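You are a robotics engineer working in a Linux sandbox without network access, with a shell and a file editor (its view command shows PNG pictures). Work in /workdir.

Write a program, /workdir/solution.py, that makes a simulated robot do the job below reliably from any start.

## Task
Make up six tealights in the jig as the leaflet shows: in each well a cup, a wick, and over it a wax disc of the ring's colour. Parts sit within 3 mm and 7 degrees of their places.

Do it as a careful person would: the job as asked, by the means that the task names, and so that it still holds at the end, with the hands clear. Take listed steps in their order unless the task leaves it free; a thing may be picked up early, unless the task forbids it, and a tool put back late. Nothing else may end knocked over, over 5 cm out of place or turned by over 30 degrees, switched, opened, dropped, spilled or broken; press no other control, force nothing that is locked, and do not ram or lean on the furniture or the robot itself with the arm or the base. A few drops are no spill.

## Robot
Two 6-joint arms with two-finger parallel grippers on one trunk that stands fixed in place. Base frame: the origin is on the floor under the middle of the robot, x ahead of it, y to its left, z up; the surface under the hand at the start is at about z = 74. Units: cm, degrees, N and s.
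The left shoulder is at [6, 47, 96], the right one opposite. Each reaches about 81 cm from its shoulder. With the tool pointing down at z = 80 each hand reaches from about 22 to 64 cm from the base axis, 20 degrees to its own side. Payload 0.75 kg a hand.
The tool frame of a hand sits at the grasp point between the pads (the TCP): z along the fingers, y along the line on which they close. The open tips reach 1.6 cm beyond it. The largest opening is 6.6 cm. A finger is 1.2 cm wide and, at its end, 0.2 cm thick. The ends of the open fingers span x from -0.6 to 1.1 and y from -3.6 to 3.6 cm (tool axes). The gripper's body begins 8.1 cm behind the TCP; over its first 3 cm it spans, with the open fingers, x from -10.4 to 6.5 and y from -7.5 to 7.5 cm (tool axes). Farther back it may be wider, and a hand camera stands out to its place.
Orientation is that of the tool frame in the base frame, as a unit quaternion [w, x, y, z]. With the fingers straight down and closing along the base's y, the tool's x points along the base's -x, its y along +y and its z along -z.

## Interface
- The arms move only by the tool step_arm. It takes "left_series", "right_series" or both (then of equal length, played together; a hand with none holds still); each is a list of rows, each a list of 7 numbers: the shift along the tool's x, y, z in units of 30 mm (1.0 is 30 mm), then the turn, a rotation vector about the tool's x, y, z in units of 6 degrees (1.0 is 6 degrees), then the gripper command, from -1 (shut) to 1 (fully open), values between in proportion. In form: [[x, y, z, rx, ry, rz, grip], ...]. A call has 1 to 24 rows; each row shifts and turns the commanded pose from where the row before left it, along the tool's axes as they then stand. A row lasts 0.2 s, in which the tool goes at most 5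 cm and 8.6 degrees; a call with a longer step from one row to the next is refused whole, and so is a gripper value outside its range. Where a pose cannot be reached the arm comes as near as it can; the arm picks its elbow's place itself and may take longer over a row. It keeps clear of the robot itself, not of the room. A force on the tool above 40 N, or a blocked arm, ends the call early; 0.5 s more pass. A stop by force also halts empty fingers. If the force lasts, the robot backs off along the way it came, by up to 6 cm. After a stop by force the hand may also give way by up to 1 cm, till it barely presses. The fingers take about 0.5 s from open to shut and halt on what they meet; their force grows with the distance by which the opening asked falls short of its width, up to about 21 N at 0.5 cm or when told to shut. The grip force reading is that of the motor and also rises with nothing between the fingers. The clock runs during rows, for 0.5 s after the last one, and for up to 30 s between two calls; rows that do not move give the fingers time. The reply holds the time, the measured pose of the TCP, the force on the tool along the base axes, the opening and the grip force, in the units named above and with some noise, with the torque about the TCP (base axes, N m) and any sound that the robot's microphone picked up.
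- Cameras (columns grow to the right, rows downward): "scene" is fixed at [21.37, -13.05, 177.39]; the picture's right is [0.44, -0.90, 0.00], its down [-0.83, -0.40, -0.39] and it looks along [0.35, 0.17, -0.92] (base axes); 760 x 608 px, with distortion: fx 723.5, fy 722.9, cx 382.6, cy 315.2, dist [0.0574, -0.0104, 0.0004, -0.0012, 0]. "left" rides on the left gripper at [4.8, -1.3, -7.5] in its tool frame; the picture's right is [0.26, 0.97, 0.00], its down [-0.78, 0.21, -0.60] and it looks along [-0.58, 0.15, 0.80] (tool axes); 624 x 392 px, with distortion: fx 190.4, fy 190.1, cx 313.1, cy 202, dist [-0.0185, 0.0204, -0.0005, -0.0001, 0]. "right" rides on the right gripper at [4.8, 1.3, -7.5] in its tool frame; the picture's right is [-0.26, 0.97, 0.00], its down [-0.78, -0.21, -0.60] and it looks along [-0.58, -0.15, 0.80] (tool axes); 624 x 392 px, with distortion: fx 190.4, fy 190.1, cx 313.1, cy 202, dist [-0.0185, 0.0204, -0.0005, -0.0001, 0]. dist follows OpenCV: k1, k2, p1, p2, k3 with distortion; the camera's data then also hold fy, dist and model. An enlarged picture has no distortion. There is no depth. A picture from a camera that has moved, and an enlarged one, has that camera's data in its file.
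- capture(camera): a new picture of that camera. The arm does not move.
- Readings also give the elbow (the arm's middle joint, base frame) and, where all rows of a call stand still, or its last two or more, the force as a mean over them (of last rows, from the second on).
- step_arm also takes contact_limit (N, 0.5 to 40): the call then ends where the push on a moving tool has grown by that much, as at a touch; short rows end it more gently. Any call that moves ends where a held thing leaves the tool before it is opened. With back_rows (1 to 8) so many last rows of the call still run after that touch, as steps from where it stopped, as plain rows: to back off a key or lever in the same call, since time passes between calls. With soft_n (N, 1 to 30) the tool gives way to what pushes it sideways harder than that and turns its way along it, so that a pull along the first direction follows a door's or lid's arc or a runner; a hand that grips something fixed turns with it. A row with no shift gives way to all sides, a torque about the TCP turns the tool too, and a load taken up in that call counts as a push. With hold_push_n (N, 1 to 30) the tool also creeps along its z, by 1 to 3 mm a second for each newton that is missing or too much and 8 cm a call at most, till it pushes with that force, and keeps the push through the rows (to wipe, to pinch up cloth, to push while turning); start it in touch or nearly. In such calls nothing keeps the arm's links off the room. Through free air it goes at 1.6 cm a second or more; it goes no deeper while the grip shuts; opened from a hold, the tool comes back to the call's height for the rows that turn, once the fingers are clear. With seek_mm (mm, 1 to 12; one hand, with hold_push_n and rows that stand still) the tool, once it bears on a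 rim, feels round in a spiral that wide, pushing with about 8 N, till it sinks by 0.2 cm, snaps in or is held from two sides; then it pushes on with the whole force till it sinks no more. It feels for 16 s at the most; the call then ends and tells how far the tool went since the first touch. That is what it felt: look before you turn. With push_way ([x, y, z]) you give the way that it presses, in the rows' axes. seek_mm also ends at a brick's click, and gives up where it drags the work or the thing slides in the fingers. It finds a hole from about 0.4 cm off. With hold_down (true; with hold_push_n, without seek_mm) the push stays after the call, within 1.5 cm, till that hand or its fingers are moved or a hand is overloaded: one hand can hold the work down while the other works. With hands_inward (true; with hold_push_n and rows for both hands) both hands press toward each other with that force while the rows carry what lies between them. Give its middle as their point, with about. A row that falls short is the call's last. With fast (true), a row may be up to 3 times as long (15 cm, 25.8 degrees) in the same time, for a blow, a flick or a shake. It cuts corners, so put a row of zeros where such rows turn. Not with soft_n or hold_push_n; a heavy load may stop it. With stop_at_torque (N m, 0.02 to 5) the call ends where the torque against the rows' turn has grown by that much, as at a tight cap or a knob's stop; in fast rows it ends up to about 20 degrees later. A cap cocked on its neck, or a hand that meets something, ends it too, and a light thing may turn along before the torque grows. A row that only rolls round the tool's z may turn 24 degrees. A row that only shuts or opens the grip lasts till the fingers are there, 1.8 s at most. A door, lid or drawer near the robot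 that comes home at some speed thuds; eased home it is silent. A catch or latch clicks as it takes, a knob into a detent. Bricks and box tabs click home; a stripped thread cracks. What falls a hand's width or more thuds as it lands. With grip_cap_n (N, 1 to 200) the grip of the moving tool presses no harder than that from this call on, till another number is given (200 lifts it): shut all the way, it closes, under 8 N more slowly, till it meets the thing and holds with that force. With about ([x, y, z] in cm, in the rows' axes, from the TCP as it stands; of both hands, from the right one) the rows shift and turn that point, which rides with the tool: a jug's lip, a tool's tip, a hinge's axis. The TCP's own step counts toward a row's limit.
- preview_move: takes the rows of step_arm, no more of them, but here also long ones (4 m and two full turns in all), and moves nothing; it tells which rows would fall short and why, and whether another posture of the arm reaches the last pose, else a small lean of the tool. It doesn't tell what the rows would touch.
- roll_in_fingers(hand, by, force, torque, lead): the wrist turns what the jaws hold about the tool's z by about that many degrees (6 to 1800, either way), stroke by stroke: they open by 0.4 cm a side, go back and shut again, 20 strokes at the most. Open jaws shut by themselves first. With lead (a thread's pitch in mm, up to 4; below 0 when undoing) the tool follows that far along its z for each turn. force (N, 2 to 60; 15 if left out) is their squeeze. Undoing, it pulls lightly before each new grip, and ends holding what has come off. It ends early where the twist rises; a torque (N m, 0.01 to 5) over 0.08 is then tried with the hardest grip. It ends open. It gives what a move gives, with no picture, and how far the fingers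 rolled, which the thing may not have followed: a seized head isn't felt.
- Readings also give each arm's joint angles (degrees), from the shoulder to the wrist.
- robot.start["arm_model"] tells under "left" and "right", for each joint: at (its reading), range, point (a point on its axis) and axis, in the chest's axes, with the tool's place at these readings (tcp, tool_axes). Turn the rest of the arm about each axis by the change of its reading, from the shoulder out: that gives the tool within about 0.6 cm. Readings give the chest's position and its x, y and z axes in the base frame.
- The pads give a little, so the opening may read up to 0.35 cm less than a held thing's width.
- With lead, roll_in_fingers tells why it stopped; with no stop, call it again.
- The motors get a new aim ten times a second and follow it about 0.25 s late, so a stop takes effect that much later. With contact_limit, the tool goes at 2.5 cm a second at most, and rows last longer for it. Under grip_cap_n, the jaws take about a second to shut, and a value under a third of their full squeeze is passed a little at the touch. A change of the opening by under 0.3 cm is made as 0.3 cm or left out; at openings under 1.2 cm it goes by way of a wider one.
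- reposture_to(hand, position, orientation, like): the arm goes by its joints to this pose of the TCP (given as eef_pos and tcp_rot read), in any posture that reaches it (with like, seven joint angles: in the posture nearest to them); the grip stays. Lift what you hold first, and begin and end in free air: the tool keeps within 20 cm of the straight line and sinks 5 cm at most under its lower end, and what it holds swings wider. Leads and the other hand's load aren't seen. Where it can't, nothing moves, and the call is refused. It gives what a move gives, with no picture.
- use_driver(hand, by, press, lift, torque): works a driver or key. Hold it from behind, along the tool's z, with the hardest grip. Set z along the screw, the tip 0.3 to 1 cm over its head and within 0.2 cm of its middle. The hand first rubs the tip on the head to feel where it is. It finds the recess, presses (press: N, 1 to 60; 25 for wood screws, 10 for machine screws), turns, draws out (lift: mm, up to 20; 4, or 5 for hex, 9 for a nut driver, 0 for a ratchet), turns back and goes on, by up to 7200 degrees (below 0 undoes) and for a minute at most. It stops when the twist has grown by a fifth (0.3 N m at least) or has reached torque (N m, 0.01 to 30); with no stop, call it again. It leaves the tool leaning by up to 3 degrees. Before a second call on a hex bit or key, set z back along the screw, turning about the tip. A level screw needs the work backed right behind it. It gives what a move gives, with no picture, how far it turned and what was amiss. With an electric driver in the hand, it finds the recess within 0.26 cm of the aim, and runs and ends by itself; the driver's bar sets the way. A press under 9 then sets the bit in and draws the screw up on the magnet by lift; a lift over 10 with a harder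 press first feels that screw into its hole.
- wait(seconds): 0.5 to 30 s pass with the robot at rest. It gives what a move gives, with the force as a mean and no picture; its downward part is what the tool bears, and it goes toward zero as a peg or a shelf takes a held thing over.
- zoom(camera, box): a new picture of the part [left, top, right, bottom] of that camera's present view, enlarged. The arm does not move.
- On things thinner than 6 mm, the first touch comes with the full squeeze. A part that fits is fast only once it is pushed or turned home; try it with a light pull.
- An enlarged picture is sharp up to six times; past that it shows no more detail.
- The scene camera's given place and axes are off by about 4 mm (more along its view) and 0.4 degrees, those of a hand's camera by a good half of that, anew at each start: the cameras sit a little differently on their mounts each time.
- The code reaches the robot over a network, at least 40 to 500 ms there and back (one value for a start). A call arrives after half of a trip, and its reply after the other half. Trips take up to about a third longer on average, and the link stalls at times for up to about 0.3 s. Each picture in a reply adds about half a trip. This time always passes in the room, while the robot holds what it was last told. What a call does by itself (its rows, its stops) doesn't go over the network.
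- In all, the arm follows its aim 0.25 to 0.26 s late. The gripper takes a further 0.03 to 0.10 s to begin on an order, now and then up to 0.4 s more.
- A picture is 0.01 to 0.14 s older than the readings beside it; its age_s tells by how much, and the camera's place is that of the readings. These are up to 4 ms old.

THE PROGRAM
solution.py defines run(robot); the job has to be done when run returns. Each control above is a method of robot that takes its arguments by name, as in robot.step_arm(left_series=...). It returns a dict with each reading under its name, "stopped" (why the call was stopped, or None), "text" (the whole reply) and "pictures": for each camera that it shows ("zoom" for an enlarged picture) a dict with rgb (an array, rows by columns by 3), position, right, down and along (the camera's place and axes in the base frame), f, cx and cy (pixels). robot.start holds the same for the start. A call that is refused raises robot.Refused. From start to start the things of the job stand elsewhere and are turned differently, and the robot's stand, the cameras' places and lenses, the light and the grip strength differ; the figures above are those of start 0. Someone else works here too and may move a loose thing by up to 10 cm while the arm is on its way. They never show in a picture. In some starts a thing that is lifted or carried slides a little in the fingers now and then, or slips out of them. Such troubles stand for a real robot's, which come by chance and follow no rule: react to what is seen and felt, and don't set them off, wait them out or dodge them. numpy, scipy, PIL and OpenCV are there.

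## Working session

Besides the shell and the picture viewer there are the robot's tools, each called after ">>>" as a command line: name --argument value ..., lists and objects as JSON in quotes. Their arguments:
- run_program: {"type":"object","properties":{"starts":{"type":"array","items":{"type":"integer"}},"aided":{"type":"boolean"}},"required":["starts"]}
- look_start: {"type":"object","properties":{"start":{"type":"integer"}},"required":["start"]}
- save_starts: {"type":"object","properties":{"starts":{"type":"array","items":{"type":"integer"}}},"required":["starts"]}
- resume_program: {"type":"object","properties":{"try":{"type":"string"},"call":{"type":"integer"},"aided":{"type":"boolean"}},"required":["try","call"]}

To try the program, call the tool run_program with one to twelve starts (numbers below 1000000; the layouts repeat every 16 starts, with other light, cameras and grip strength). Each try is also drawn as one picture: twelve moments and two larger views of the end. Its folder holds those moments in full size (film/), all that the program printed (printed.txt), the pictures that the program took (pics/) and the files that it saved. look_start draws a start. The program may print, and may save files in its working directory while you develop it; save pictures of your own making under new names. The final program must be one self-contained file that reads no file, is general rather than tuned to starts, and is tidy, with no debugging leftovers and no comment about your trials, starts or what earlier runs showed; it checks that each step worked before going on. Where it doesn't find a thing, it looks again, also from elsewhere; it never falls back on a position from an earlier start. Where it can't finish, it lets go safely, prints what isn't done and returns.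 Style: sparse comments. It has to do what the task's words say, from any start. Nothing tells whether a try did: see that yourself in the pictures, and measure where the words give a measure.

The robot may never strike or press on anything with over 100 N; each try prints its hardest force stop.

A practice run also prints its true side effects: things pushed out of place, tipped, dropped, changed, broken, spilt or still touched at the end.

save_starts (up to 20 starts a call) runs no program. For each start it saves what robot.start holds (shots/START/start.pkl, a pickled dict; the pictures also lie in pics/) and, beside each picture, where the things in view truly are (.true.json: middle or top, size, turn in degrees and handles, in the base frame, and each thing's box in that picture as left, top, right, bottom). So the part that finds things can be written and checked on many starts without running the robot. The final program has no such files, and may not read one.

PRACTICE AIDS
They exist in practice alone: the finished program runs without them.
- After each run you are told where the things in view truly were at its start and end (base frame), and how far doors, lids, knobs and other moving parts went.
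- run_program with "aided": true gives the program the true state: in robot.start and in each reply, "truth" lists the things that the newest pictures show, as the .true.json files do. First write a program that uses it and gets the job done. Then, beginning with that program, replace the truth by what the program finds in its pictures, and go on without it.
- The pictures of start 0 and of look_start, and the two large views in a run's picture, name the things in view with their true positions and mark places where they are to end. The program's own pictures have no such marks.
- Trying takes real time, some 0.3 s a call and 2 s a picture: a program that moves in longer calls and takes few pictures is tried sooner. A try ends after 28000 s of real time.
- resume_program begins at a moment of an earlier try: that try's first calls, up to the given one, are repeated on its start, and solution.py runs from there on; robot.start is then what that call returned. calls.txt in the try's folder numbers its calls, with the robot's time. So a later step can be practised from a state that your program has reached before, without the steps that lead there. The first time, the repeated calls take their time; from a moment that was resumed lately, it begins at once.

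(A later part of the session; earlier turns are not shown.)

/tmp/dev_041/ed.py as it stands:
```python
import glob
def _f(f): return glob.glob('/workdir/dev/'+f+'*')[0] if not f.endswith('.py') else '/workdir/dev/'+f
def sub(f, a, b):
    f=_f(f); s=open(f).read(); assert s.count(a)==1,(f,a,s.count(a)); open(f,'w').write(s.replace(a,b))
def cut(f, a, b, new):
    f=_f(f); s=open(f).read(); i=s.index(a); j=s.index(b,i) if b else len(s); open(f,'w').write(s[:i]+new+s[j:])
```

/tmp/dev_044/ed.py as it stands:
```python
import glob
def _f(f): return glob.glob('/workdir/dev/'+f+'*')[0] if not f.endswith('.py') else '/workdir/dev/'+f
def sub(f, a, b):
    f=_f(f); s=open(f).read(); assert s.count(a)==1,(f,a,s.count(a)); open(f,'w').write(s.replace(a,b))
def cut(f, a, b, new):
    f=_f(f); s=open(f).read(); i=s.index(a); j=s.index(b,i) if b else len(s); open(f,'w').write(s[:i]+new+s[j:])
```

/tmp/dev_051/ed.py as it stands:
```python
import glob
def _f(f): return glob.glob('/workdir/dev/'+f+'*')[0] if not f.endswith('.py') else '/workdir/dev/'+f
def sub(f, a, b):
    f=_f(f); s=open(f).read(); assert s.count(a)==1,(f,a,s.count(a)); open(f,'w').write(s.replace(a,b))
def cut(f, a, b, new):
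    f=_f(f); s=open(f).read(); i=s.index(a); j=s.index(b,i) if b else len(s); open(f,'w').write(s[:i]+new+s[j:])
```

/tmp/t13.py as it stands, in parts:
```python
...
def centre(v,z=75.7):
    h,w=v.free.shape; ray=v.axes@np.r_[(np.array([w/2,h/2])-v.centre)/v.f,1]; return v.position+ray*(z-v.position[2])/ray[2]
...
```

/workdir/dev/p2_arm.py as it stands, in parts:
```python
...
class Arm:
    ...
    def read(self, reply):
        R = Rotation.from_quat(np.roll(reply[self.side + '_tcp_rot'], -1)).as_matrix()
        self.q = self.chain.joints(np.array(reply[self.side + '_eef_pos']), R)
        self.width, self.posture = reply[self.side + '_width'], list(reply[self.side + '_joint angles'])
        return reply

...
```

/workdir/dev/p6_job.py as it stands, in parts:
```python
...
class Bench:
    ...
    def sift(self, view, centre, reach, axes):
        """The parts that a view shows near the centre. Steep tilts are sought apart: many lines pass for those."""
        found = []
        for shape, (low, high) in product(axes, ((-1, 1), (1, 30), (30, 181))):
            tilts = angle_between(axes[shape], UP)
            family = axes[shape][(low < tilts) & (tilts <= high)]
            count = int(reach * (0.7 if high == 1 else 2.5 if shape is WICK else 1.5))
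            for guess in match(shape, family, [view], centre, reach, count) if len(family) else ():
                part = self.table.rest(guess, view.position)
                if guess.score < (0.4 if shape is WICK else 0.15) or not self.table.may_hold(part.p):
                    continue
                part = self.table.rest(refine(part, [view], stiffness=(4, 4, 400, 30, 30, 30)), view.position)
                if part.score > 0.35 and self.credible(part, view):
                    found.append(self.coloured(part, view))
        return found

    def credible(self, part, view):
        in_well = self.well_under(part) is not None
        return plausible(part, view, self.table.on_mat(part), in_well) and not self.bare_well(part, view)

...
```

View /tmp/a.png

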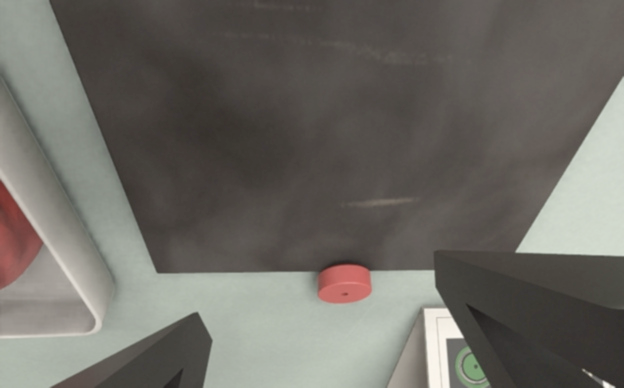

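```bash
cd /workdir && cat > /tmp/x.py <<'EOF'
exec(open('/workdir/dev/ed.py').read())
s=open('/tmp/dev_051/p6_job.py').read()
old=s[s.index('        """The parts that a view shows near the centre.'):s.index('    def credible')]
cut('p6_job','''        """The parts that a view shows near the centre.''','''    def credible''',old)
EOF
python3 /tmp/x.py; ./build.sh e14; diff /tmp/dev_051/p6_job.py dev/p6_job.py; rm -rf /tmp/dev_058; cp -r dev /tmp/dev_058
```

```text
17c17
<         self.stacks, self.latest = [{} for _ in Jig.WELLS], None
---
>         self.stacks, self.visits, self.latest = [{} for _ in Jig.WELLS], [], None
140,142c140,144
<         found = distinct([part for part in found if part.score > 0.22] + self.loose)
<         self.loose = [part for shape in SHAPES for part in
<                       [part for part in found if part.shape is shape][:len(self.lacking(shape))]]
---
>         found, self.loose = distinct([part for part in found if part.score > 0.22] + self.loose), []
>         for part in found:
>             kin = [other for other in self.loose if (other.shape, other.colour) == (part.shape, part.colour)]
>             if len(kin) < len(self.wells_for(part)):
>                 self.loose.append(part)
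156c158
<             part.shape is DISC and WICK not in self.stacks[well] and part.middle[2] < Jig.TOP + 0.5)
---
>             part.shape is DISC and (DISC, well) not in self.visits and part.middle[2] < Jig.TOP + 0.5)
160a163,165
>     def wells_for(self, part):
>         return [well for well in self.lacking(part.shape) if part.colour in ('', self.colours[well])]
> 
177,178c182
<         return [(part, well) for part in self.loose for well in self.lacking(shape)
<                 if part.shape is shape and part.colour in ('', self.colours[well])]
---
>         return [(part, well) for part in self.loose if part.shape is shape for well in self.wells_for(part)]
264,265c268
<         due = well is not None and len(self.stacks[well]) == SHAPES.index(part.shape)
<         return well if due and part.colour in ('', self.colours[well]) else None
---
>         return well if well in self.wells_for(part) and len(self.stacks[well]) == SHAPES.index(part.shape) else None
```

>>> run_program --starts '[64,65,66,70,71,72,74,75,76,77,78,79]'

```text
start 64: the program ran to its end; ended at 1486 s after 930 calls; force stops 0; side effects: none; picture: runs/058_start64/film.png
truly, at the start (base frame, cm): tealight jig middle [51.5, 10.4, 75.1], turned 149.0 degrees; tealight cup middle [49.9, 42.9, 75.6], turned -16.0 degrees; wick middle [51.6, 28.5, 76.6], turned 142.0 degrees; cream wax disc middle [65.7, -9.0, 75.5], turned -43.0 degrees; tealight cup middle [68.1, 40.0, 75.4], turned 56.0 degrees; wick middle [59.3, 34.8, 76.6], turned -136.0 degrees; red wax disc middle [68.6, -26.6, 75.2], turned -125.0 degrees; tealight cup middle [47.3, 27.0, 75.6], turned 90.0 degrees; wick middle [62.1, 30.3, 76.6], turned 153.0 degrees; green wax disc middle [53.2,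 -26.4, 75.5], turned 153.0 degrees; tealight cup middle [56.3, 46.0, 75.3], turned -52.0 degrees; wick middle [59.0, -12.1, 76.6], turned 144.0 degrees; red wax disc middle [60.5, -26.9, 75.5], turned 160.0 degrees; tealight cup middle [67.9, 28.3, 75.5], turned 71.0 degrees; wick middle [56.6, -9.0, 76.6], turned -58.0 degrees; green wax disc middle [51.9, -7.9, 75.5], turned 34.0 degrees
truly, at the end (base frame, cm): tealight jig middle [51.8, 9.7, 75.1], turned 142.0 degrees; tealight cup middle [48.6, 16.3, 76.3], turned -73.0 degrees; wick middle [48.5, 16.2, 77.4], turned 103.0 degrees; cream wax disc middle [59.0, 8.2, 76.3], turned -74.0 degrees; tealight cup middle [59.0, 8.2, 76.3], turned 5.0 degrees; wick middle [44.6, 10.9, 77.4], turned -119.0 degrees; red wax disc middle [53.7, 12.3, 76.3], turned 22.0 degrees; tealight cup middle [44.6, 11.0, 76.3], turned 65.0 degrees; wick middle [53.7, 12.3, 77.4], turned 107.0 degrees; green wax disc middle [49.7, 7.0, 76.3], turned -167.0 degrees; tealight cup middle [49.8, 7.0, 76.3], turned -138.0 degrees; wick middle [59.0, 8.2, 77.4], turned 165.0 degrees; red wax disc middle [54.9, 3.0, 76.3], turned 89.0 degrees; tealight cup middle [55.0, 3.0, 76.3], turned 28.0 degrees; wick middle [49.7, 7.0, 77.4], turned -42.0 degrees; green wax disc middle [48.5, 16.2, 76.3], turned 39.0 degrees
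SEATED 5 <disc [40.48  0.37 75.71] t0@107 s0.61> off [ 0.06 -0.03 -0.07]
 354  1414 stroke [28.99 -3.67 76.23] [0.61 0.79] 6.00 False from [33.22  1.78 76.23] -37.74
 355  1431 stroke [30.93  2.63 76.16] [0.87 0.5 ] 6.00 False from [37.07  6.39 76.16] -42.06
 356  1446 stroke [31.2  13.76 76.16] [ 0.67 -0.75] 6.00 False from [42.12  9.84 76.16] -48.18
 357  1464 stroke [40.    2.69 76.05] [0.81 0.59] 6.00 False from [45.72  7.05 76.05] -36.19
 358  1477 stroke [39.16 13.93 76.06] [ 0.5  -0.87] 2.25 False from [50.43 11.19 76.06] -42.07
                                                                                                                                                                                                                                                                                                                                                                                                                                                                                                                                                                                                                                                                                                                                                                                                                                                                                                                                                                                                                                                                                                                                                                                                                                                                                                                                                                                                                                                                                                                                                                                                                                                                                                                                                                                                                                                                                                                                  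                                          
t 1485 placed 18 events: 89 no cup there; 297 SA; 322 SA

start 65: the program ran to its end; ended at 1393 s after 860 calls; force stops 0; side effects: none; picture: runs/058_start65/film.png
truly, at the start (base frame, cm): tealight jig middle [53.5, 3.0, 75.1], turned -90.0 degrees; tealight cup middle [48.4, 41.4, 75.3], turned -42.0 degrees; wick middle [68.5, 19.0, 75.7], turned 135.0 degrees; cream wax disc middle [66.9, -20.2, 75.5], turned -146.0 degrees; tealight cup middle [40.5, 17.5, 75.3], turned 85.0 degrees; wick middle [49.0, 21.9, 76.6], turned -37.0 degrees; red wax disc middle [55.4, -11.3, 75.3], turned 118.0 degrees; tealight cup middle [58.7, 41.4, 75.3], turned 176.0 degrees; wick middle [61.7, 36.2, 76.6], turned -13.0 degrees; green wax disc middle [54.5, -30.0, 75.5], turned -90.0 degrees; tealight cup middle [67.3, 39.4, 75.6], turned -118.0 degrees; wick middle [49.6, -13.9, 76.6], turned 138.0 degrees; red wax disc middle [41.4, -11.5, 75.2], turned -23.0 degrees; tealight cup middle [55.6, 35.5, 75.6], turned 101.0 degrees; wick middle [57.3, -23.1, 76.6], turned 32.0 degrees; green wax disc middle [67.5, -10.6, 75.1], turned -51.0 degrees
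truly, at the end (base frame, cm): tealight jig middle [52.4, 4.0, 75.1], turned -94.0 degrees; tealight cup middle [49.6, 10.8, 76.3], turned -115.0 degrees; wick middle [55.5, 3.8, 77.4], turned 90.0 degrees; cream wax disc middle [49.5, 10.8, 76.3], turned -113.0 degrees; tealight cup middle [56.1, 10.3, 76.3], turned 86.0 degrees; wick middle [49.5, 10.8, 77.4], turned -104.0 degrees; red wax disc middle [56.0, 10.3, 76.3], turned 110.0 degrees; tealight cup middle [48.6, -2.3, 76.3], turned 79.0 degrees; wick middle [56.0, 10.3, 77.4], turned -67.0 degrees; green wax disc middle [48.5, -2.2, 76.3], turned -73.0 degrees; tealight cup middle [55.1, -2.8, 76.3], turned 176.0 degrees; wick middle [49.0, 4.2, 77.4], turned 141.0 degrees; red wax disc middle [49.0, 4.3, 76.3], turned -83.0 degrees; tealight cup middle [55.6, 3.8, 76.3], turned 35.0 degrees; wick middle [55.0, -2.7, 77.4], turned 45.0 degrees; green wax disc middle [55.5, 3.8, 76.3], turned 42.0 degrees
-10.5, 2.4]
 327  1297 SEATED 3 <disc [37.3   2.42 75.68] t0@172 s0.77> off [-0.03 -0.06 -0.05]
 328  1320 stroke [27.44 -0.18 76.19] [0.84 0.54] 6.00 False from [34.11  1.57 76.19] -75.30
 329  1338 stroke [32.44  4.95 76.22] [ 0.99 -0.14] 6.00 False from [39.58  4.13 76.22] -80.03
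 330  1355 stroke [37.56  4.92 76.23] [0.98 0.2 ] 6.00 False from [44.73  4.32 76.23] -78.28
 331  1369 stroke [42.71 12.32 76.21] [ 0.97 -0.23] 3.75 False from [50.27  4.77 76.21] -85.19
 332  1384 stroke [49.12 14.88 76.22] [ 0.23 -0.97] 1.50 False from [52.39  4.37 76.22] -94.79
                                                                                                                                                                                                                                                                                                                                                                                                                                                                                                                                                                                                                                                                                                                                                                                                                                                                                                                                                                                                                                                                                                                                                                                                                                                                                                                                                                                                                                                                                                                                                                                                                                                                                                                                                                                                                                                                                                                                                                            
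t 1392 placed 18 events: 312 SA

start 66: the program ran to its end; ended at 1773 s after 878 calls; force stops 0; side effects: none; picture: runs/058_start66/film.png
truly, at the start (base frame, cm): tealight jig middle [53.5, -2.0, 75.1], turned -90.0 degrees; tealight cup middle [64.8, 26.1, 75.6], turned 158.0 degrees; wick middle [54.6, 11.7, 75.7], turned 0.0 degrees; cream wax disc middle [47.9, -18.2, 75.5], turned 171.0 degrees; tealight cup middle [49.9, 34.1, 75.6], turned -154.0 degrees; wick middle [45.7, 12.1, 75.7], turned 140.0 degrees; red wax disc middle [41.2, -16.4, 75.1], turned 50.0 degrees; tealight cup middle [67.2, 15.7, 75.6], turned -44.0 degrees; wick middle [54.0, 27.6, 76.6], turned 61.0 degrees; green wax disc middle [61.7, -37.6, 75.5], turned 35.0 degrees; tealight cup middle [59.0, 33.1, 75.6], turned 140.0 degrees; wick middle [50.0, -23.5, 76.6], turned 48.0 degrees; red wax disc middle [68.6, -27.5, 75.2], turned -42.0 degrees; tealight cup middle [48.5, 22.7, 75.6], turned -170.0 degrees; wick middle [58.7, -22.2, 76.6], turned 95.0 degrees; green wax disc middle [61.4, -30.8, 75.5], turned 83.0 degrees
truly, at the end (base frame, cm): tealight jig middle [52.3, -3.1, 75.1], turned -86.0 degrees; tealight cup middle [49.4, -9.9, 76.3], turned 101.0 degrees; wick middle [55.5, -3.0, 77.4], turned -22.0 degrees; cream wax disc middle [55.9, -9.5, 76.3], turned -166.0 degrees; tealight cup middle [48.6, 3.2, 76.3], turned 172.0 degrees; wick middle [55.0, 3.6, 77.4], turned 120.0 degrees; red wax disc middle [48.9, -3.3, 76.3], turned 33.0 degrees; tealight cup middle [56.0, -9.5, 76.3], turned -81.0 degrees; wick middle [48.5, 3.2, 77.4], turned 21.0 degrees; green wax disc middle [49.4, -9.8, 76.3], turned 86.0 degrees;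 tealight cup middle [49.0, -3.4, 76.3], turned 91.0 degrees; wick middle [55.9, -9.5, 77.4], turned 72.0 degrees; red wax disc middle [55.1, 3.6, 76.3], turned -40.0 degrees; tealight cup middle [55.1, 3.6, 76.3], turned 163.0 degrees; wick middle [49.0, -3.4, 77.4], turned 133.0 degrees; green wax disc middle [55.5, -3.0, 76.3], turned 129.0 degrees
, -1.5]
 320  1676 DIP 2 [1.7 0.8 0. ] depth 0.34 [-5.3, -8.1, 3.4]
 322  1685 SEATED 0 <disc [31.13  6.42 75.7 ] t0@78 s0.62> off [ 0.06  0.03 -0.04]
 323  1704 stroke [27.3   1.97 76.19] [ 0.94 -0.34] 6.00 False from [34.12 -0.31 76.19] -91.97
 324  1724 stroke [32.   -1.23 76.2 ] [ 0.99 -0.11] 6.00 False from [38.86 -1.99 76.2 ] -96.30
 325  1743 stroke [37.41 -3.57 76.19] [ 0.98 -0.19] 5.25 False from [44.57 -2.9  76.19] -101.14
 326  1760 stroke [ 41.87 -10.73  76.19] [0.98 0.22] 3.75 False from [49.53 -3.27 76.19] -95.57
                                                                                                                                                                                                                                                                                                                                                                                                                                                                                                                                                                                                                                                                                                                                                                                                                                                                                                                                                                                                                                                                                                                                                                                                                                                                                                                                                                                                                                                                                                                                                                         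                                                                                                                                                                                                                                                                                                                                                                                                   
t 1770 placed 18 events: 53 the hand camera does not find the jig

start 70: the program ran to its end; ended at 1550 s after 942 calls; force stops 0; side effects: none; picture: runs/058_start70/film.png
truly, at the start (base frame, cm): tealight jig middle [58.6, -3.3, 75.1], turned 164.0 degrees; tealight cup middle [68.8, 32.5, 75.3], turned 72.0 degrees; wick middle [53.5, 33.7, 76.6], turned 178.0 degrees; cream wax disc middle [68.6, -28.3, 75.4], turned 147.0 degrees; tealight cup middle [48.0, 26.6, 75.6], turned -62.0 degrees; wick middle [47.3, 34.0, 76.6], turned -34.0 degrees; red wax disc middle [48.7, -19.9, 75.5], turned -95.0 degrees; tealight cup middle [47.3, 17.0, 75.6], turned 90.0 degrees; wick middle [56.4, 19.5, 76.6], turned -167.0 degrees; green wax disc middle [68.9, -34.2, 75.1], turned -172.0 degrees; tealight cup middle [57.5, 36.0, 75.3], turned 97.0 degrees; wick middle [67.0, -23.7, 76.6], turned 172.0 degrees; red wax disc middle [60.7, -25.4, 75.5], turned -176.0 degrees; tealight cup middle [40.7, 12.3, 75.3], turned 138.0 degrees; wick middle [60.9, -31.5, 76.6], turned -160.0 degrees; green wax disc middle [61.0, -16.5, 75.3], turned 110.0 degrees
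truly, at the end (base frame, cm): tealight jig middle [58.1, -4.3, 75.1], turned 166.0 degrees; tealight cup middle [63.7, -9.1, 76.3], turned 71.0 degrees; wick middle [50.9, -5.9, 77.4], turned 178.0 degrees; cream wax disc middle [65.2, -2.8, 76.3], turned 141.0 degrees; tealight cup middle [52.5, 0.4, 76.3], turned -84.0 degrees; wick middle [52.4, 0.4, 77.4], turned -56.0 degrees; red wax disc middle [63.6, -9.1, 76.3], turned -60.0 degrees; tealight cup middle [58.9, -1.2, 76.3], turned 86.0 degrees; wick middle [58.8, -1.2, 77.4], turned 176.0 degrees; green wax disc middle [52.4, 0.4, 76.3], turned -64.0 degrees; tealight cup middle [57.3, -7.5, 76.3], turned 48.0 degrees; wick middle [65.1, -2.7, 77.4], turned -129.0 degrees; red wax disc middle [58.8, -1.2, 76.3], turned -129.0 degrees; tealight cup middle [51.0, -5.9, 76.3], turned 159.0 degrees; wick middle [63.6, -9.1, 77.4], turned -101.0 degrees; green wax disc middle [57.2, -7.4, 76.3], turned 111.0 degrees
9] -19.97
 348  1511 stroke [40.58 -8.81 76.23] [1.   0.06] 6.00 False from [51.82 -5.99 76.23] -14.34
 349  1525 stroke [ 47.48 -11.34  76.22] [0.45 0.89] 3.00 False from [56.62 -5.81 76.22] -9.05
 350  1540 stroke [45.9  -6.68 76.23] [ 0.96 -0.29] 1.50 False from [57.25 -4.3  76.23] -16.59
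                                                                                                                                                                                                                                                                                                                                                                                                                                                                                                                                                                                                                                                                                                                                                                                                                                                                                                                                                                                                                                                                                                                                                                                                                                                                                                                                                                                                                                                                                                                                                                                                                                                                                                                                                                                                                                                                                                                                                                            
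t 1549 placed 18 events: 288 STOPPED stopped in row 15 (rig; 288 stopped in row 15 (right hand): the held thing left the tool; the commanded pose is now the measured one; 338 STALL 3; 338 STALL 3; 338 STALL 3; 338 STALL 3; 338 STALL 3; 338 STALL 3; 338 STALL 3; 338 STALL 3; 340 NS 5; 341 CENTRED unhooked

start 71: the program ran to its end; ended at 1759 s after 917 calls; force stops 0; side effects: none; picture: runs/058_start71/film.png
truly, at the start (base frame, cm): tealight jig middle [53.5, -2.0, 75.1], turned -90.0 degrees; tealight cup middle [46.4, 35.1, 75.6], turned 153.0 degrees; wick middle [51.7, 12.0, 75.7], turned -125.0 degrees; cream wax disc middle [54.5, -17.3, 75.5], turned -47.0 degrees; tealight cup middle [47.1, 26.5, 75.6], turned 143.0 degrees; wick middle [57.5, 11.9, 75.7], turned 123.0 degrees; red wax disc middle [47.4, -16.7, 75.5], turned -167.0 degrees; tealight cup middle [60.7, 33.3, 75.6], turned 66.0 degrees; wick middle [47.3, 11.6, 74.4], turned -177.0 degrees; green wax disc middle [68.4, -22.8, 75.5], turned 80.0 degrees; tealight cup middle [53.5, 32.1, 75.6], turned 89.0 degrees; wick middle [63.6, -16.9, 76.6], turned 14.0 degrees; red wax disc middle [58.7, -35.6, 75.5], turned 99.0 degrees; tealight cup middle [67.0, 20.4, 75.4], turned -91.0 degrees; wick middle [59.3, -15.5, 76.6], turned -35.0 degrees; green wax disc middle [49.8, -28.6, 75.5], turned 1.0 degrees
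truly, at the end (base frame, cm): tealight jig middle [52.9, -3.1, 75.1], turned -88.0 degrees; tealight cup middle [49.3, 3.4, 76.3], turned 121.0 degrees; wick middle [55.8, 3.6, 77.4], turned -141.0 degrees; cream wax disc middle [49.2, 3.3, 76.3], turned -1.0 degrees; tealight cup middle [55.9, 3.6, 76.3], turned 124.0 degrees; wick middle [49.5, -3.2, 77.4], turned 107.0 degrees; red wax disc middle [49.5, -3.2, 76.3], turned -139.0 degrees; tealight cup middle [56.1, -3.0, 76.3], turned 34.0 degrees; wick middle [49.2, 3.3, 77.4], turned 140.0 degrees; green wax disc middle [56.0, -3.0, 76.3], turned 125.0 degrees; tealight cup middle [49.5, -3.2, 76.3], turned 48.0 degrees; wick middle [56.0, -3.0, 77.4], turned 41.0 degrees; red wax disc middle [55.8, 3.6, 76.3], turned 148.0 degrees; tealight cup middle [49.7, -9.7, 76.3], turned -178.0 degrees; wick middle [56.2, -9.6, 77.4], turned -13.0 degrees; green wax disc middle [49.7, -9.7, 76.3], turned 43.0 degrees
.8, -6.3, 3.1]
 353  1664 DIP 1 [-0.2  0.1  0. ] depth 0.31 [0.0, -1.3, 2.8]
 355  1672 SEATED 3 <disc [37.55 -0.13 75.7 ] t0@96 s0.66> off [-0.05 -0.01 -0.08]
 356  1691 stroke [27.54  2.51 76.23] [ 0.93 -0.36] 6.00 False from [34.31  0.07 76.23] -93.33
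 357  1710 stroke [32.15 -0.95 76.21] [0.98 0.2 ] 6.00 False from [39.   -1.76 76.21] -96.75
 358  1728 stroke [35.6  -3.88 76.23] [ 1.   -0.02] 5.25 False from [43.46 -2.31 76.23] -109.27
 359  1747 stroke [40.41 -5.35 76.19] [ 0.98 -0.2 ] 6.00 False from [48.   -2.77 76.19] -101.82
                                                                                                                                                                                                                                                                                                                                                                                                                                                                                                                                                                                                                                                                                                                                                                                                                                                                                                                                                                                                                                                                                                                                                                                                                                                                                                                                                                                                                                                                                                                                                                                                                                                                                                                                                                                                                                                                                                                                                                            
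t 1757 placed 18 events: 163 SA; 253 SA; 303 no disc there

start 72: the program ran to its end; ended at 1531 s after 891 calls; force stops 0; side effects: none; picture: runs/058_start72/film.png
truly, at the start (base frame, cm): tealight jig middle [48.5, 4.8, 75.1], turned 139.0 degrees; tealight cup middle [47.3, 36.0, 75.6], turned 90.0 degrees; wick middle [64.6, 33.1, 76.6], turned 88.0 degrees; cream wax disc middle [62.5, -19.4, 75.5], turned -161.0 degrees; tealight cup middle [47.3, 29.0, 75.6], turned 90.0 degrees; wick middle [53.2, 21.5, 76.6], turned -69.0 degrees; red wax disc middle [61.2, -30.9, 75.5], turned 145.0 degrees; tealight cup middle [47.3, 22.0, 75.6], turned 90.0 degrees; wick middle [53.1, 36.5, 76.6], turned -110.0 degrees; green wax disc middle [48.3, -23.8, 75.5], turned -166.0 degrees; tealight cup middle [66.7, 21.3, 75.6], turned -143.0 degrees; wick middle [68.4, -29.6, 75.7], turned 122.0 degrees; red wax disc middle [55.3, -26.9, 75.5], turned -154.0 degrees; tealight cup middle [58.4, 41.6, 75.2], turned -70.0 degrees; wick middle [65.5, -24.5, 76.6], turned -55.0 degrees; green wax disc middle [53.0, -11.2, 75.2], turned -31.0 degrees
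truly, at the end (base frame, cm): tealight jig middle [46.9, 4.4, 75.1], turned 129.0 degrees; tealight cup middle [45.3, 11.6, 76.3], turned 17.0 degrees; wick middle [49.4, 6.4, 77.4], turned 29.0 degrees; cream wax disc middle [53.5, 1.4, 76.3], turned -153.0 degrees; tealight cup middle [40.2, 7.5, 76.3], turned 34.0 degrees; wick middle [40.2, 7.3, 77.4], turned -89.0 degrees; red wax disc middle [49.4, 6.5, 76.3], turned -177.0 degrees; tealight cup middle [49.4, 6.5, 76.3], turned 48.0 degrees; wick middle [45.2, 11.5, 77.4], turned -173.0 degrees; green wax disc middle [44.3, 2.3, 76.3], turned -149.0 degrees; tealight cup middle [48.4, -2.8, 76.3], turned 158.0 degrees; wick middle [53.5, 1.4, 77.4], turned 147.0 degrees; red wax disc middle [48.4, -2.8, 76.3], turned -129.0 degrees; tealight cup middle [53.6, 1.4, 76.3], turned -137.0 degrees; wick middle [44.4, 2.3, 77.4], turned -26.0 degrees; green wax disc middle [45.2, 11.5, 76.3], turned -28.0 degrees
rom [40.01  0.23 76.16] -48.90
 331  1434 stroke [42.49  1.37 76.22] [-0.95 -0.31] 3.00 False from [35.71 -1.05 76.22] -53.88
 340  1464 SEATED 2 <disc [31.11 -4.19 75.61] t0@68 s0.74> off [ 0.09  0.09 -0.16]
 341  1487 stroke [28.12 -6.43 76.22] [0.8 0.6] 6.00 False from [33.64 -2.29 76.22] -53.14
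 342  1504 stroke [31.7  -1.3  76.17] [0.96 0.29] 4.50 False from [38.53  0.97 76.17] -55.13
 343  1522 stroke [36.55 -0.9  76.22] [0.97 0.23] 5.25 False from [42.43  2.71 76.22] -58.46
Not done: 1 of the wells lack their disc.
                                                                                                                                                                                                                                                                                                                                                                                                                                                                                                                                                                                                                                                                                                                                                                                                                                                                                                                                                                                                                                                                                                                                                                                                                                                                                                                                                                                                                                                                                                                                                                                                                                                                                                                                                                                                                                                                                                                                                                            
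t 1530 placed 17 events: 347 Not done: 1 of the wells lack their disc.

start 74: the program ran to its end; ended at 1749 s after 865 calls; force stops 0; side effects: none; picture: runs/058_start74/film.png
truly, at the start (base frame, cm): tealight jig middle [57.7, -7.4, 75.1], turned -176.0 degrees; tealight cup middle [66.5, 16.2, 75.6], turned 20.0 degrees; wick middle [68.4, 32.2, 75.7], turned 2.0 degrees; cream wax disc middle [55.8, -37.0, 75.5], turned 174.0 degrees; tealight cup middle [61.0, 35.7, 75.4], turned -12.0 degrees; wick middle [59.5, 23.7, 76.6], turned -178.0 degrees; red wax disc middle [58.6, -26.7, 75.5], turned -101.0 degrees; tealight cup middle [43.1, 11.8, 75.3], turned -43.0 degrees; wick middle [66.4, 27.9, 76.6], turned 63.0 degrees; green wax disc middle [66.2, -23.7, 75.5], turned 159.0 degrees; tealight cup middle [53.0, 30.0, 75.6], turned -99.0 degrees; wick middle [65.8, -18.1, 76.6], turned 144.0 degrees; red wax disc middle [49.0, -37.5, 75.5], turned 154.0 degrees; tealight cup middle [54.6, 17.6, 75.6], turned 126.0 degrees; wick middle [65.6, -33.2, 76.6], turned 73.0 degrees; green wax disc middle [49.2, -19.3, 75.5], turned -136.0 degrees
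truly, at the end (base frame, cm): tealight jig middle [57.3, -7.8, 75.1], turned 178.0 degrees; tealight cup middle [63.7, -11.4, 76.3], turned -22.0 degrees; wick middle [63.9, -4.8, 77.4], turned -38.0 degrees; cream wax disc middle [63.9, -4.9, 76.3], turned -154.0 degrees; tealight cup middle [50.5, -10.8, 76.3], turned -115.0 degrees; wick middle [50.8, -4.4, 77.4], turned 167.0 degrees; red wax disc middle [57.4, -4.6, 76.3], turned -79.0 degrees; tealight cup middle [64.0, -4.8, 76.3], turned -41.0 degrees; wick middle [57.3, -4.6, 77.4], turned 5.0 degrees; green wax disc middle [50.8, -4.4, 76.3], turned -134.0 degrees; tealight cup middle [57.4, -4.5, 76.3], turned -157.0 degrees; wick middle [63.6, -11.3, 77.4], turned 158.0 degrees; red wax disc middle [63.6, -11.4, 76.3], turned -175.0 degrees; tealight cup middle [57.1, -11.1, 76.3], turned 85.0 degrees; wick middle [57.0, -11.1, 77.4], turned 111.0 degrees; green wax disc middle [57.1, -11.0, 76.3], turned -114.0 degrees
 1635 stroke [27.36 -4.59 76.23] [0.39 0.92] 2.25 False from [34.07  1.73 76.23] -5.18
 319  1656 stroke [25.2   9.5  76.21] [ 0.86 -0.51] 6.00 False from [34.28  3.26 76.21] -12.41
 320  1676 stroke [28.63  6.59 76.21] [ 0.85 -0.53] 6.00 False from [37.83  1.4  76.21] -14.27
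 321  1696 stroke [33.31  3.88 76.22] [ 0.84 -0.55] 6.00 False from [42.43 -1.45 76.22] -15.14
 322  1716 stroke [38.12  0.14 76.19] [ 0.82 -0.57] 6.00 False from [47.5  -4.1  76.19] -16.62
 323  1736 stroke [41.97 -8.27 76.18] [ 0.84 -0.54] 6.00 False from [52.88 -6.85 76.18] -14.69
                                                                                                                                                                                                                                                                                                                                                                                                                                                                                                                                                                                                                                                                                                                                                                                                                                                                                                                                                                                                                                                                                                                                                                                                                                                                                                                                                                                                                                                                                                                                                                                                                                                                                                                                                                                                                                                                                                                                                                            
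t 1746 placed 18 events: 282 STALL 3

start 75: the program ran to its end; ended at 1642 s after 1027 calls; force stops 0; side effects: none; picture: runs/058_start75/film.png
truly, at the start (base frame, cm): tealight jig middle [46.9, 4.4, 75.1], turned -84.0 degrees; tealight cup middle [46.5, 21.7, 75.6], turned -3.0 degrees; wick middle [68.8, 26.7, 75.7], turned 149.0 degrees; cream wax disc middle [60.5, -27.3, 75.5], turned 70.0 degrees; tealight cup middle [67.4, 21.6, 75.5], turned 128.0 degrees; wick middle [53.5, 23.5, 76.6], turned -164.0 degrees; red wax disc middle [66.7, -18.4, 75.5], turned 105.0 degrees; tealight cup middle [59.3, 33.1, 75.6], turned 85.0 degrees; wick middle [69.3, 32.0, 74.4], turned 79.0 degrees; green wax disc middle [57.6, -21.8, 75.5], turned -88.0 degrees; tealight cup middle [57.8, 38.8, 75.6], turned 79.0 degrees; wick middle [65.0, -8.5, 74.4], turned 2.0 degrees; red wax disc middle [48.3, -28.5, 75.5], turned -6.0 degrees; tealight cup middle [66.6, 37.5, 75.6], turned -148.0 degrees; wick middle [45.2, -9.4, 74.4], turned -175.0 degrees; green wax disc middle [51.8, -12.4, 75.5], turned 168.0 degrees
truly, at the end (base frame, cm): tealight jig middle [45.5, 4.6, 75.1], turned -76.0 degrees; tealight cup middle [40.7, 10.2, 76.3], turned -21.0 degrees; wick middle [42.1, 3.8, 77.4], turned 110.0 degrees; cream wax disc middle [40.6, 10.1, 76.3], turned 120.0 degrees; tealight cup middle [50.2, -1.1, 76.3], turned 30.0 degrees; wick middle [40.6, 10.2, 77.4], turned 175.0 degrees; red wax disc middle [42.1, 3.8, 76.3], turned 173.0 degrees; tealight cup middle [42.2, 3.8, 76.3], turned 39.0 degrees; wick middle [47.0, 11.8, 77.4], turned 63.0 degrees; green wax disc middle [48.6, 5.3, 76.3], turned -49.0 degrees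; tealight cup middle [47.1, 11.7, 76.3], turned 36.0 degrees; wick middle [48.6, 5.3, 77.4], turned 56.0 degrees; red wax disc middle [47.0, 11.7, 76.3], turned -6.0 degrees; tealight cup middle [43.8, -2.6, 76.3], turned 163.0 degrees; wick middle [43.7, -2.7, 77.4], turned -160.0 degrees; green wax disc middle [43.7, -2.6, 76.3], turned -166.0 degrees
 0.9 -0. ] (0.3, 0.5, 3) [-0.5, -1.0, 2.6]
 417  1587     settle [-0.2 -0.1 -0.6] (0.05, 0.12, 16) [-2.3, -2.1, -2.1]
 417  1588 DIP 1 [0.4 0.1 0. ] depth 0.29 [-2.9, -2.4, 3.7]
 419  1595 SEATED 2 <disc [31.74  0.91 75.76] t0@1 s0.61> off [-0.05  0.06  0.02]
 420  1616 stroke [28.32 -1.47 76.19] [0.92 0.39] 6.00 False from [35.03  1.13 76.19] -85.24
 421  1633 stroke [33.06  2.1  76.21] [0.99 0.16] 6.00 False from [39.88  3.17 76.21] -81.06
                                                                                                                                                                                                                                                                                                                                                                                                                                                                                                                                                                                                                                                                                                                                                                                                                                                                                                                                                                                                                                                                                                                                                                                                                                                                                                                                                                                                                                                                                                                                                                                                                                                             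                                                                                                                                                                                                                                                                                                               
t 1641 placed 18 events: 128 SA; 153 SA; 201 SA; 213 SA; 251 SA; 263 SA; 288 NS 2; 289 the wick no longer stands in its place; 292 SA; 300 no disc there

start 76: the program ran to its end; ended at 1790 s after 1041 calls; force stops 0; side effects: none; picture: runs/058_start76/film.png
truly, at the start (base frame, cm): tealight jig middle [48.7, 5.0, 75.1], turned 9.0 degrees; tealight cup middle [47.8, 35.7, 75.6], turned 82.0 degrees; wick middle [62.0, 20.8, 76.6], turned -32.0 degrees; cream wax disc middle [67.6, -13.9, 75.5], turned -17.0 degrees; tealight cup middle [46.9, 28.7, 75.6], turned 82.0 degrees; wick middle [53.6, 34.2, 76.6], turned 117.0 degrees; red wax disc middle [47.0, -11.2, 75.5], turned 177.0 degrees; tealight cup middle [40.9, 16.9, 75.2], turned 90.0 degrees; wick middle [54.9, 41.0, 74.4], turned 138.0 degrees; green wax disc middle [46.3, -32.0, 75.5], turned 77.0 degrees; tealight cup middle [68.8, 32.1, 75.3], turned 100.0 degrees; wick middle [65.8, -20.2, 76.6], turned 32.0 degrees; red wax disc middle [67.7, -32.1, 75.1], turned 125.0 degrees; tealight cup middle [45.7, 20.2, 75.6], turned 154.0 degrees; wick middle [62.1, -26.8, 76.6], turned 178.0 degrees; green wax disc middle [61.2, -15.3, 75.5], turned -64.0 degrees
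truly, at the end (base frame, cm): tealight jig middle [49.0, 4.7, 75.1], turned 8.0 degrees; tealight cup middle [42.0, 7.1, 76.3], turned -4.0 degrees; wick middle [48.5, 8.1, 77.4], turned -71.0 degrees; cream wax disc middle [54.9, 8.9, 76.3], turned 49.0 degrees; tealight cup middle [48.5, 8.0, 76.3], turned 54.0 degrees; wick middle [41.9, 7.1, 77.4], turned 79.0 degrees; red wax disc middle [49.3, 1.5, 76.3], turned -178.0 degrees; tealight cup middle [55.0, 8.9, 76.3], turned -127.0 degrees; wick middle [54.9, 9.0, 77.4], turned 11.0 degrees; green wax disc middle [55.9, 2.4, 76.3], turned 91.0 degrees; tealight cup middle [55.9, 2.4, 76.3], turned 83.0 degrees; wick middle [55.8, 2.4, 77.4], turned 60.0 degrees; red wax disc middle [41.9, 7.0, 76.3], turned -138.0 degrees; tealight cup middle [42.9, 0.6, 76.3], turned 120.0 degrees; wick middle [49.3, 1.6, 77.4], turned -147.0 degrees; green wax disc middle [48.4, 8.0, 76.3], turned 10.0 degrees
 [27.37  7.02 76.2 ] [ 0.52 -0.85] 3.00 False from [32.94  1.25 76.2 ] 13.39
 378  1727 stroke [25.6  -8.36 76.22] [0.94 0.35] 5.25 False from [33.68 -0.88 76.22] 20.65
 379  1745 stroke [26.12 -2.92 76.22] [0.91 0.42] 6.00 False from [35.95  0.12 76.22] 24.88
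 380  1763 stroke [31.13 -0.69 76.2 ] [0.74 0.67] 6.00 False from [40.99  2.26 76.2 ] 24.38
 381  1780 stroke [34.42  7.2  76.16] [0.82 0.57] 3.75 False from [45.79  4.91 76.16] 17.02
                                                                                                                                                                                                                                                                                                                                                                                                                                                                                                                                                                                                                                                                                                                                                                                                                                                                                                                                                                                                                                                                                                                                                                                                                                                                                                                                                                                                                                                                                                                                                                                                                                                                                                                                                                                                                                                                                                                                                                            
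t 1789 placed 18 events: 89 the cup is not in the fingers as it was; 91 no cup there; 205 SA; 330 SA; 343 STALL 3; 345 NS 3; 346 CENTRED unhooked; 358 SA

start 77: the program ran to its end; ended at 1883 s after 1093 calls; force stops 0; side effects: none; picture: runs/058_start77/film.png
truly, at the start (base frame, cm): tealight jig middle [51.4, 2.4, 75.1], turned 165.0 degrees; tealight cup middle [47.2, 34.9, 75.6], turned 88.0 degrees; wick middle [66.0, 34.3, 76.6], turned 142.0 degrees; cream wax disc middle [45.6, -21.7, 75.5], turned 169.0 degrees; tealight cup middle [47.0, 27.9, 75.6], turned 88.0 degrees; wick middle [55.0, 33.4, 76.6], turned 84.0 degrees; red wax disc middle [52.8, -12.3, 75.5], turned 18.0 degrees; tealight cup middle [48.2, 22.0, 75.6], turned -163.0 degrees; wick middle [65.3, 37.9, 76.6], turned -40.0 degrees; green wax disc middle [60.8, -22.6, 75.5], turned -109.0 degrees; tealight cup middle [56.6, 39.1, 75.5], turned 28.0 degrees; wick middle [67.0, -15.2, 76.6], turned 143.0 degrees; red wax disc middle [49.4, -33.6, 75.5], turned -79.0 degrees; tealight cup middle [66.7, 20.7, 75.6], turned 122.0 degrees; wick middle [55.1, -25.2, 76.6], turned -61.0 degrees; green wax disc middle [66.5, -27.1, 75.5], turned -53.0 degrees
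truly, at the end (base frame, cm): tealight jig middle [50.8, 3.2, 75.1], turned 161.0 degrees; tealight cup middle [45.5, 8.4, 76.3], turned 28.0 degrees; wick middle [57.9, 4.2, 77.4], turned 107.0 degrees; cream wax disc middle [43.4, 2.1, 76.3], turned 177.0 degrees; tealight cup middle [51.8, 6.3, 76.3], turned 67.0 degrees; wick middle [45.4, 8.3, 77.4], turned 44.0 degrees; red wax disc middle [51.7, 6.3, 76.3], turned 34.0 degrees; tealight cup middle [43.4, 2.1, 76.3], turned 157.0 degrees; wick middle [51.7, 6.2, 77.4], turned -89.0 degrees; green wax disc middle [49.6, 0.0, 76.3], turned -92.0 degrees; tealight cup middle [49.6, 0.0, 76.3], turned -65.0 degrees; wick middle [55.8, -2.1, 77.4], turned 160.0 degrees; red wax disc middle [55.8, -2.1, 76.3], turned -86.0 degrees; tealight cup middle [55.9, -2.1, 76.3], turned 79.0 degrees; wick middle [49.5, 0.0, 77.4], turned -32.0 degrees; green wax disc middle [45.5, 8.3, 76.3], turned 2.0 degrees
                                                                                                                                                                                                                                                                                                                                                                                                                                                                                                                                                                                                                                                                                                                                                                                                                                                                                                                                                                                                                                                                                                                                                                                                                                                                                                                                                                                                                                                                                   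                                                                                                                                                                                                                                                                                                                                                                                                                                                              
t 1882 placed 17 events: 258 SA; 312 the disc is not in the fingers as it was; 336 no room to grip the disc; 342 no room to grip the disc; 348 no room to grip the disc; 354 no room to grip the disc; 360 no room to grip the disc; 366 no room to grip the disc; 372 no room to grip the disc; 378 no room to grip the disc; 384 no room to grip the disc; 390 no room to grip the disc; 396 no room to grip the disc; 402 no room to grip the disc; 408 no room to grip the disc; 414 no room to grip the disc; 420 no room to grip the disc; 426 no room to grip the disc; 432 no room to grip the disc; 438 no room to grip the disc; 444 no

start 78: the program ran to its end; ended at 1569 s after 949 calls; force stops 0; side effects: none; picture: runs/058_start78/film.png
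truly, at the start (base frame, cm): tealight jig middle [49.7, 6.1, 75.1], turned -5.0 degrees; tealight cup middle [55.9, 27.2, 75.6], turned 99.0 degrees; wick middle [68.8, 33.4, 75.7], turned -75.0 degrees; cream wax disc middle [67.3, -17.6, 75.5], turned -7.0 degrees; tealight cup middle [49.0, 27.0, 75.6], turned -99.0 degrees; wick middle [61.5, 25.1, 76.6], turned -52.0 degrees; red wax disc middle [48.2, -14.1, 75.5], turned -91.0 degrees; tealight cup middle [49.4, 17.4, 75.4], turned 90.0 degrees; wick middle [65.0, 32.3, 76.6], turned 81.0 degrees; green wax disc middle [53.2, -30.6, 75.5], turned -79.0 degrees; tealight cup middle [57.7, 41.0, 75.3], turned 40.0 degrees; wick middle [53.1, -24.7, 76.6], turned 175.0 degrees; red wax disc middle [54.1, -10.5, 75.5], turned 74.0 degrees; tealight cup middle [61.2, 17.4, 75.5], turned 78.0 degrees; wick middle [61.7, -24.9, 76.6], turned -134.0 degrees; green wax disc middle [60.7, -31.6, 75.5], turned -66.0 degrees
truly, at the end (base frame, cm): tealight jig middle [50.2, 5.6, 75.1], turned 4.0 degrees; tealight cup middle [50.4, 2.3, 76.3], turned 47.0 degrees; wick middle [56.4, 9.3, 77.4], turned -106.0 degrees; cream wax disc middle [56.4, 9.3, 76.3], turned 38.0 degrees; tealight cup middle [49.9, 8.8, 76.3], turned -131.0 degrees; wick middle [43.3, 8.4, 77.4], turned -122.0 degrees; red wax disc middle [50.3, 2.4, 76.3], turned -56.0 degrees; tealight cup middle [56.5, 9.3, 76.3], turned 109.0 degrees; wick middle [50.0, 8.7, 77.4], turned 32.0 degrees; green wax disc middle [56.9, 2.8, 76.3], turned -48.0 degrees; tealight cup middle [43.8, 1.9, 76.3], turned -55.0 degrees; wick middle [43.7, 1.9, 77.4], turned -174.0 degrees; red wax disc middle [43.4, 8.3, 76.3], turned 147.0 degrees; tealight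 cup middle [57.0, 2.8, 76.3], turned 85.0 degrees; wick middle [50.3, 2.4, 77.4], turned -101.0 degrees; green wax disc middle [49.9, 8.8, 76.3], turned -24.0 degrees
04 -0.02 -0.1 ]
 326  1472 stroke [27.07  7.63 76.22] [ 0.32 -0.95] 3.00 False from [33.25  0.78 76.22] 0.53
 327  1487 stroke [28.32  4.85 76.22] [ 0.46 -0.89] 1.50 False from [33.5  -1.26 76.22] 9.67
 328  1505 stroke [ 25.14 -10.21  76.22] [0.85 0.53] 6.00 False from [33.69 -2.38 76.22] 14.08
 329  1524 stroke [27.79 -5.15 76.21] [0.8  0.61] 6.00 False from [36.97 -0.49 76.21] 19.25
 330  1541 stroke [31.48 -2.48 76.23] [0.81 0.58] 6.00 False from [40.79  1.91 76.23] 17.54
 331  1559 stroke [34.93  5.92 76.17] [0.84 0.54] 5.25 False from [45.85  4.55 76.17] 14.94
                                                                                                                                                                                                                                                                                                                                                                                                                                                                                                                                                                                                                                                                                                                                                                                                                                                                                                                                                                                                                                                                                                                                                                                                                                                                                                                                                                                                                                                                                                                                                                                                                                                                                                                           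                                                                                                                                                                                                                                                 
t 1568 placed 18 events:

start 79: the program ran to its end; ended at 1842 s after 920 calls; force stops 0; side effects: none; picture: runs/058_start79/film.png
truly, at the start (base frame, cm): tealight jig middle [48.3, 9.3, 75.1], turned 10.0 degrees; tealight cup middle [48.8, 39.9, 75.6], turned 113.0 degrees; wick middle [52.5, 47.3, 74.4], turned 3.0 degrees; cream wax disc middle [68.5, -21.0, 75.4], turned 99.0 degrees; tealight cup middle [67.3, 34.8, 75.6], turned -168.0 degrees; wick middle [59.0, 39.6, 76.6], turned 51.0 degrees; red wax disc middle [46.0, -6.8, 75.4], turned 39.0 degrees; tealight cup middle [67.4, 22.0, 75.3], turned -89.0 degrees; wick middle [49.8, 26.1, 76.6], turned -125.0 degrees; green wax disc middle [58.4, -8.0, 75.5], turned 11.0 degrees; tealight cup middle [54.5, 41.0, 75.6], turned 90.0 degrees; wick middle [66.5, -15.0, 76.6], turned 55.0 degrees; red wax disc middle [47.9, -25.2, 75.5], turned -91.0 degrees; tealight cup middle [67.3, 28.3, 75.6], turned -62.0 degrees; wick middle [52.1, -20.9, 76.6], turned 72.0 degrees; green wax disc middle [67.1, -9.5, 75.5], turned 109.0 degrees
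truly, at the end (base frame, cm): tealight jig middle [47.4, 8.6, 75.1], turned 12.0 degrees; tealight cup middle [40.3, 10.4, 76.3], turned 48.0 degrees; wick middle [40.2, 10.3, 77.4], turned 122.0 degrees; cream wax disc middle [53.1, 13.1, 76.3], turned -176.0 degrees; tealight cup middle [41.6, 4.0, 76.3], turned 106.0 degrees; wick middle [53.0, 13.2, 77.4], turned -3.0 degrees; red wax disc middle [48.0, 5.4, 76.3], turned 49.0 degrees; tealight cup middle [54.5, 6.8, 76.3], turned -145.0 degrees; wick middle [46.6, 11.7, 77.4], turned -177.0 degrees; green wax disc middle [46.7, 11.7, 76.3], turned 28.0 degrees; tealight cup middle [53.1, 13.2, 76.3], turned 37.0 degrees; wick middle [54.4, 6.7, 77.4], turned 77.0 degrees; red wax disc middle [40.2, 10.3, 76.3], turned -106.0 degrees; tealight cup middle [48.1, 5.4, 76.3], turned -105.0 degrees; wick middle [41.6, 4.1, 77.4], turned 104.0 degrees; green wax disc middle [54.4, 6.8, 76.3], turned 174.0 degrees
> off [ 0.09 -0.1   0.47]
 365  1748     settle [-0.  -0.5 -0.3] (0.08, 0.2, 6) [-3.6, -5.1, -2.8]
 365  1754 CENTRED pressed [2.5, 1.1, 11.6]
 367  1762 SEATED 4 <disc [41.21  0.03 75.85] t0@-172 s0.59> off [ 0.1  -0.12  0.08]
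 368  1789 stroke [25.56 -6.1  76.22] [0.8 0.6] 6.00 False from [33.85  1.13 76.22] 18.98
 369  1809 stroke [27.88 -0.   76.21] [0.78 0.62] 6.00 False from [37.44  3.56 76.21] 20.45
 370  1829 stroke [32.63  3.44 76.18] [0.82 0.57] 6.00 False from [42.39  6.42 76.18] 16.97
                                                                                                                                                                                                                                                                                                                                                                                                                                                                                                                                                                                                                                                                                                                                                                                                                                                                                                                                                                                                                                                                                                                                                                                                                                                                                                                                                                                                                                                                                                                                                                                                                                                                                                                                                                                                                                                                                                                                                                            
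t 1839 placed 18 events: 121 no cup there; 167 SA; 321 SA; 330 SA; 364 NS 4; 365 CENTRED pressed
```

```bash
cd /workdir; cat /tmp/u8.py; python3 /tmp/u8.py 058_start64 058_start65 058_start66 058_start70 058_start71 058_start72 058_start74 058_start75 058_start76 058_start77 058_start78 058_start79; grep -h "DIP\|STALL" runs/058_*/printed.txt | grep -v "^t " | awk '{$1="";$2="";print}' | cut -c1-70 | paste - - | column -t -s$'\t'
```

```text
exec(open('/workdir/dev/ld.py').read())
ims=[]
for r in sys.argv[1:]:
    L=load(r); v=L[L.tags('end')[0]]['v']
    ims.append(label(cv2.resize(bgr(v,0.8),(456,365),interpolation=cv2.INTER_AREA),r))
grid(ims,4,'/tmp/a.png')bash: column: command not found
```

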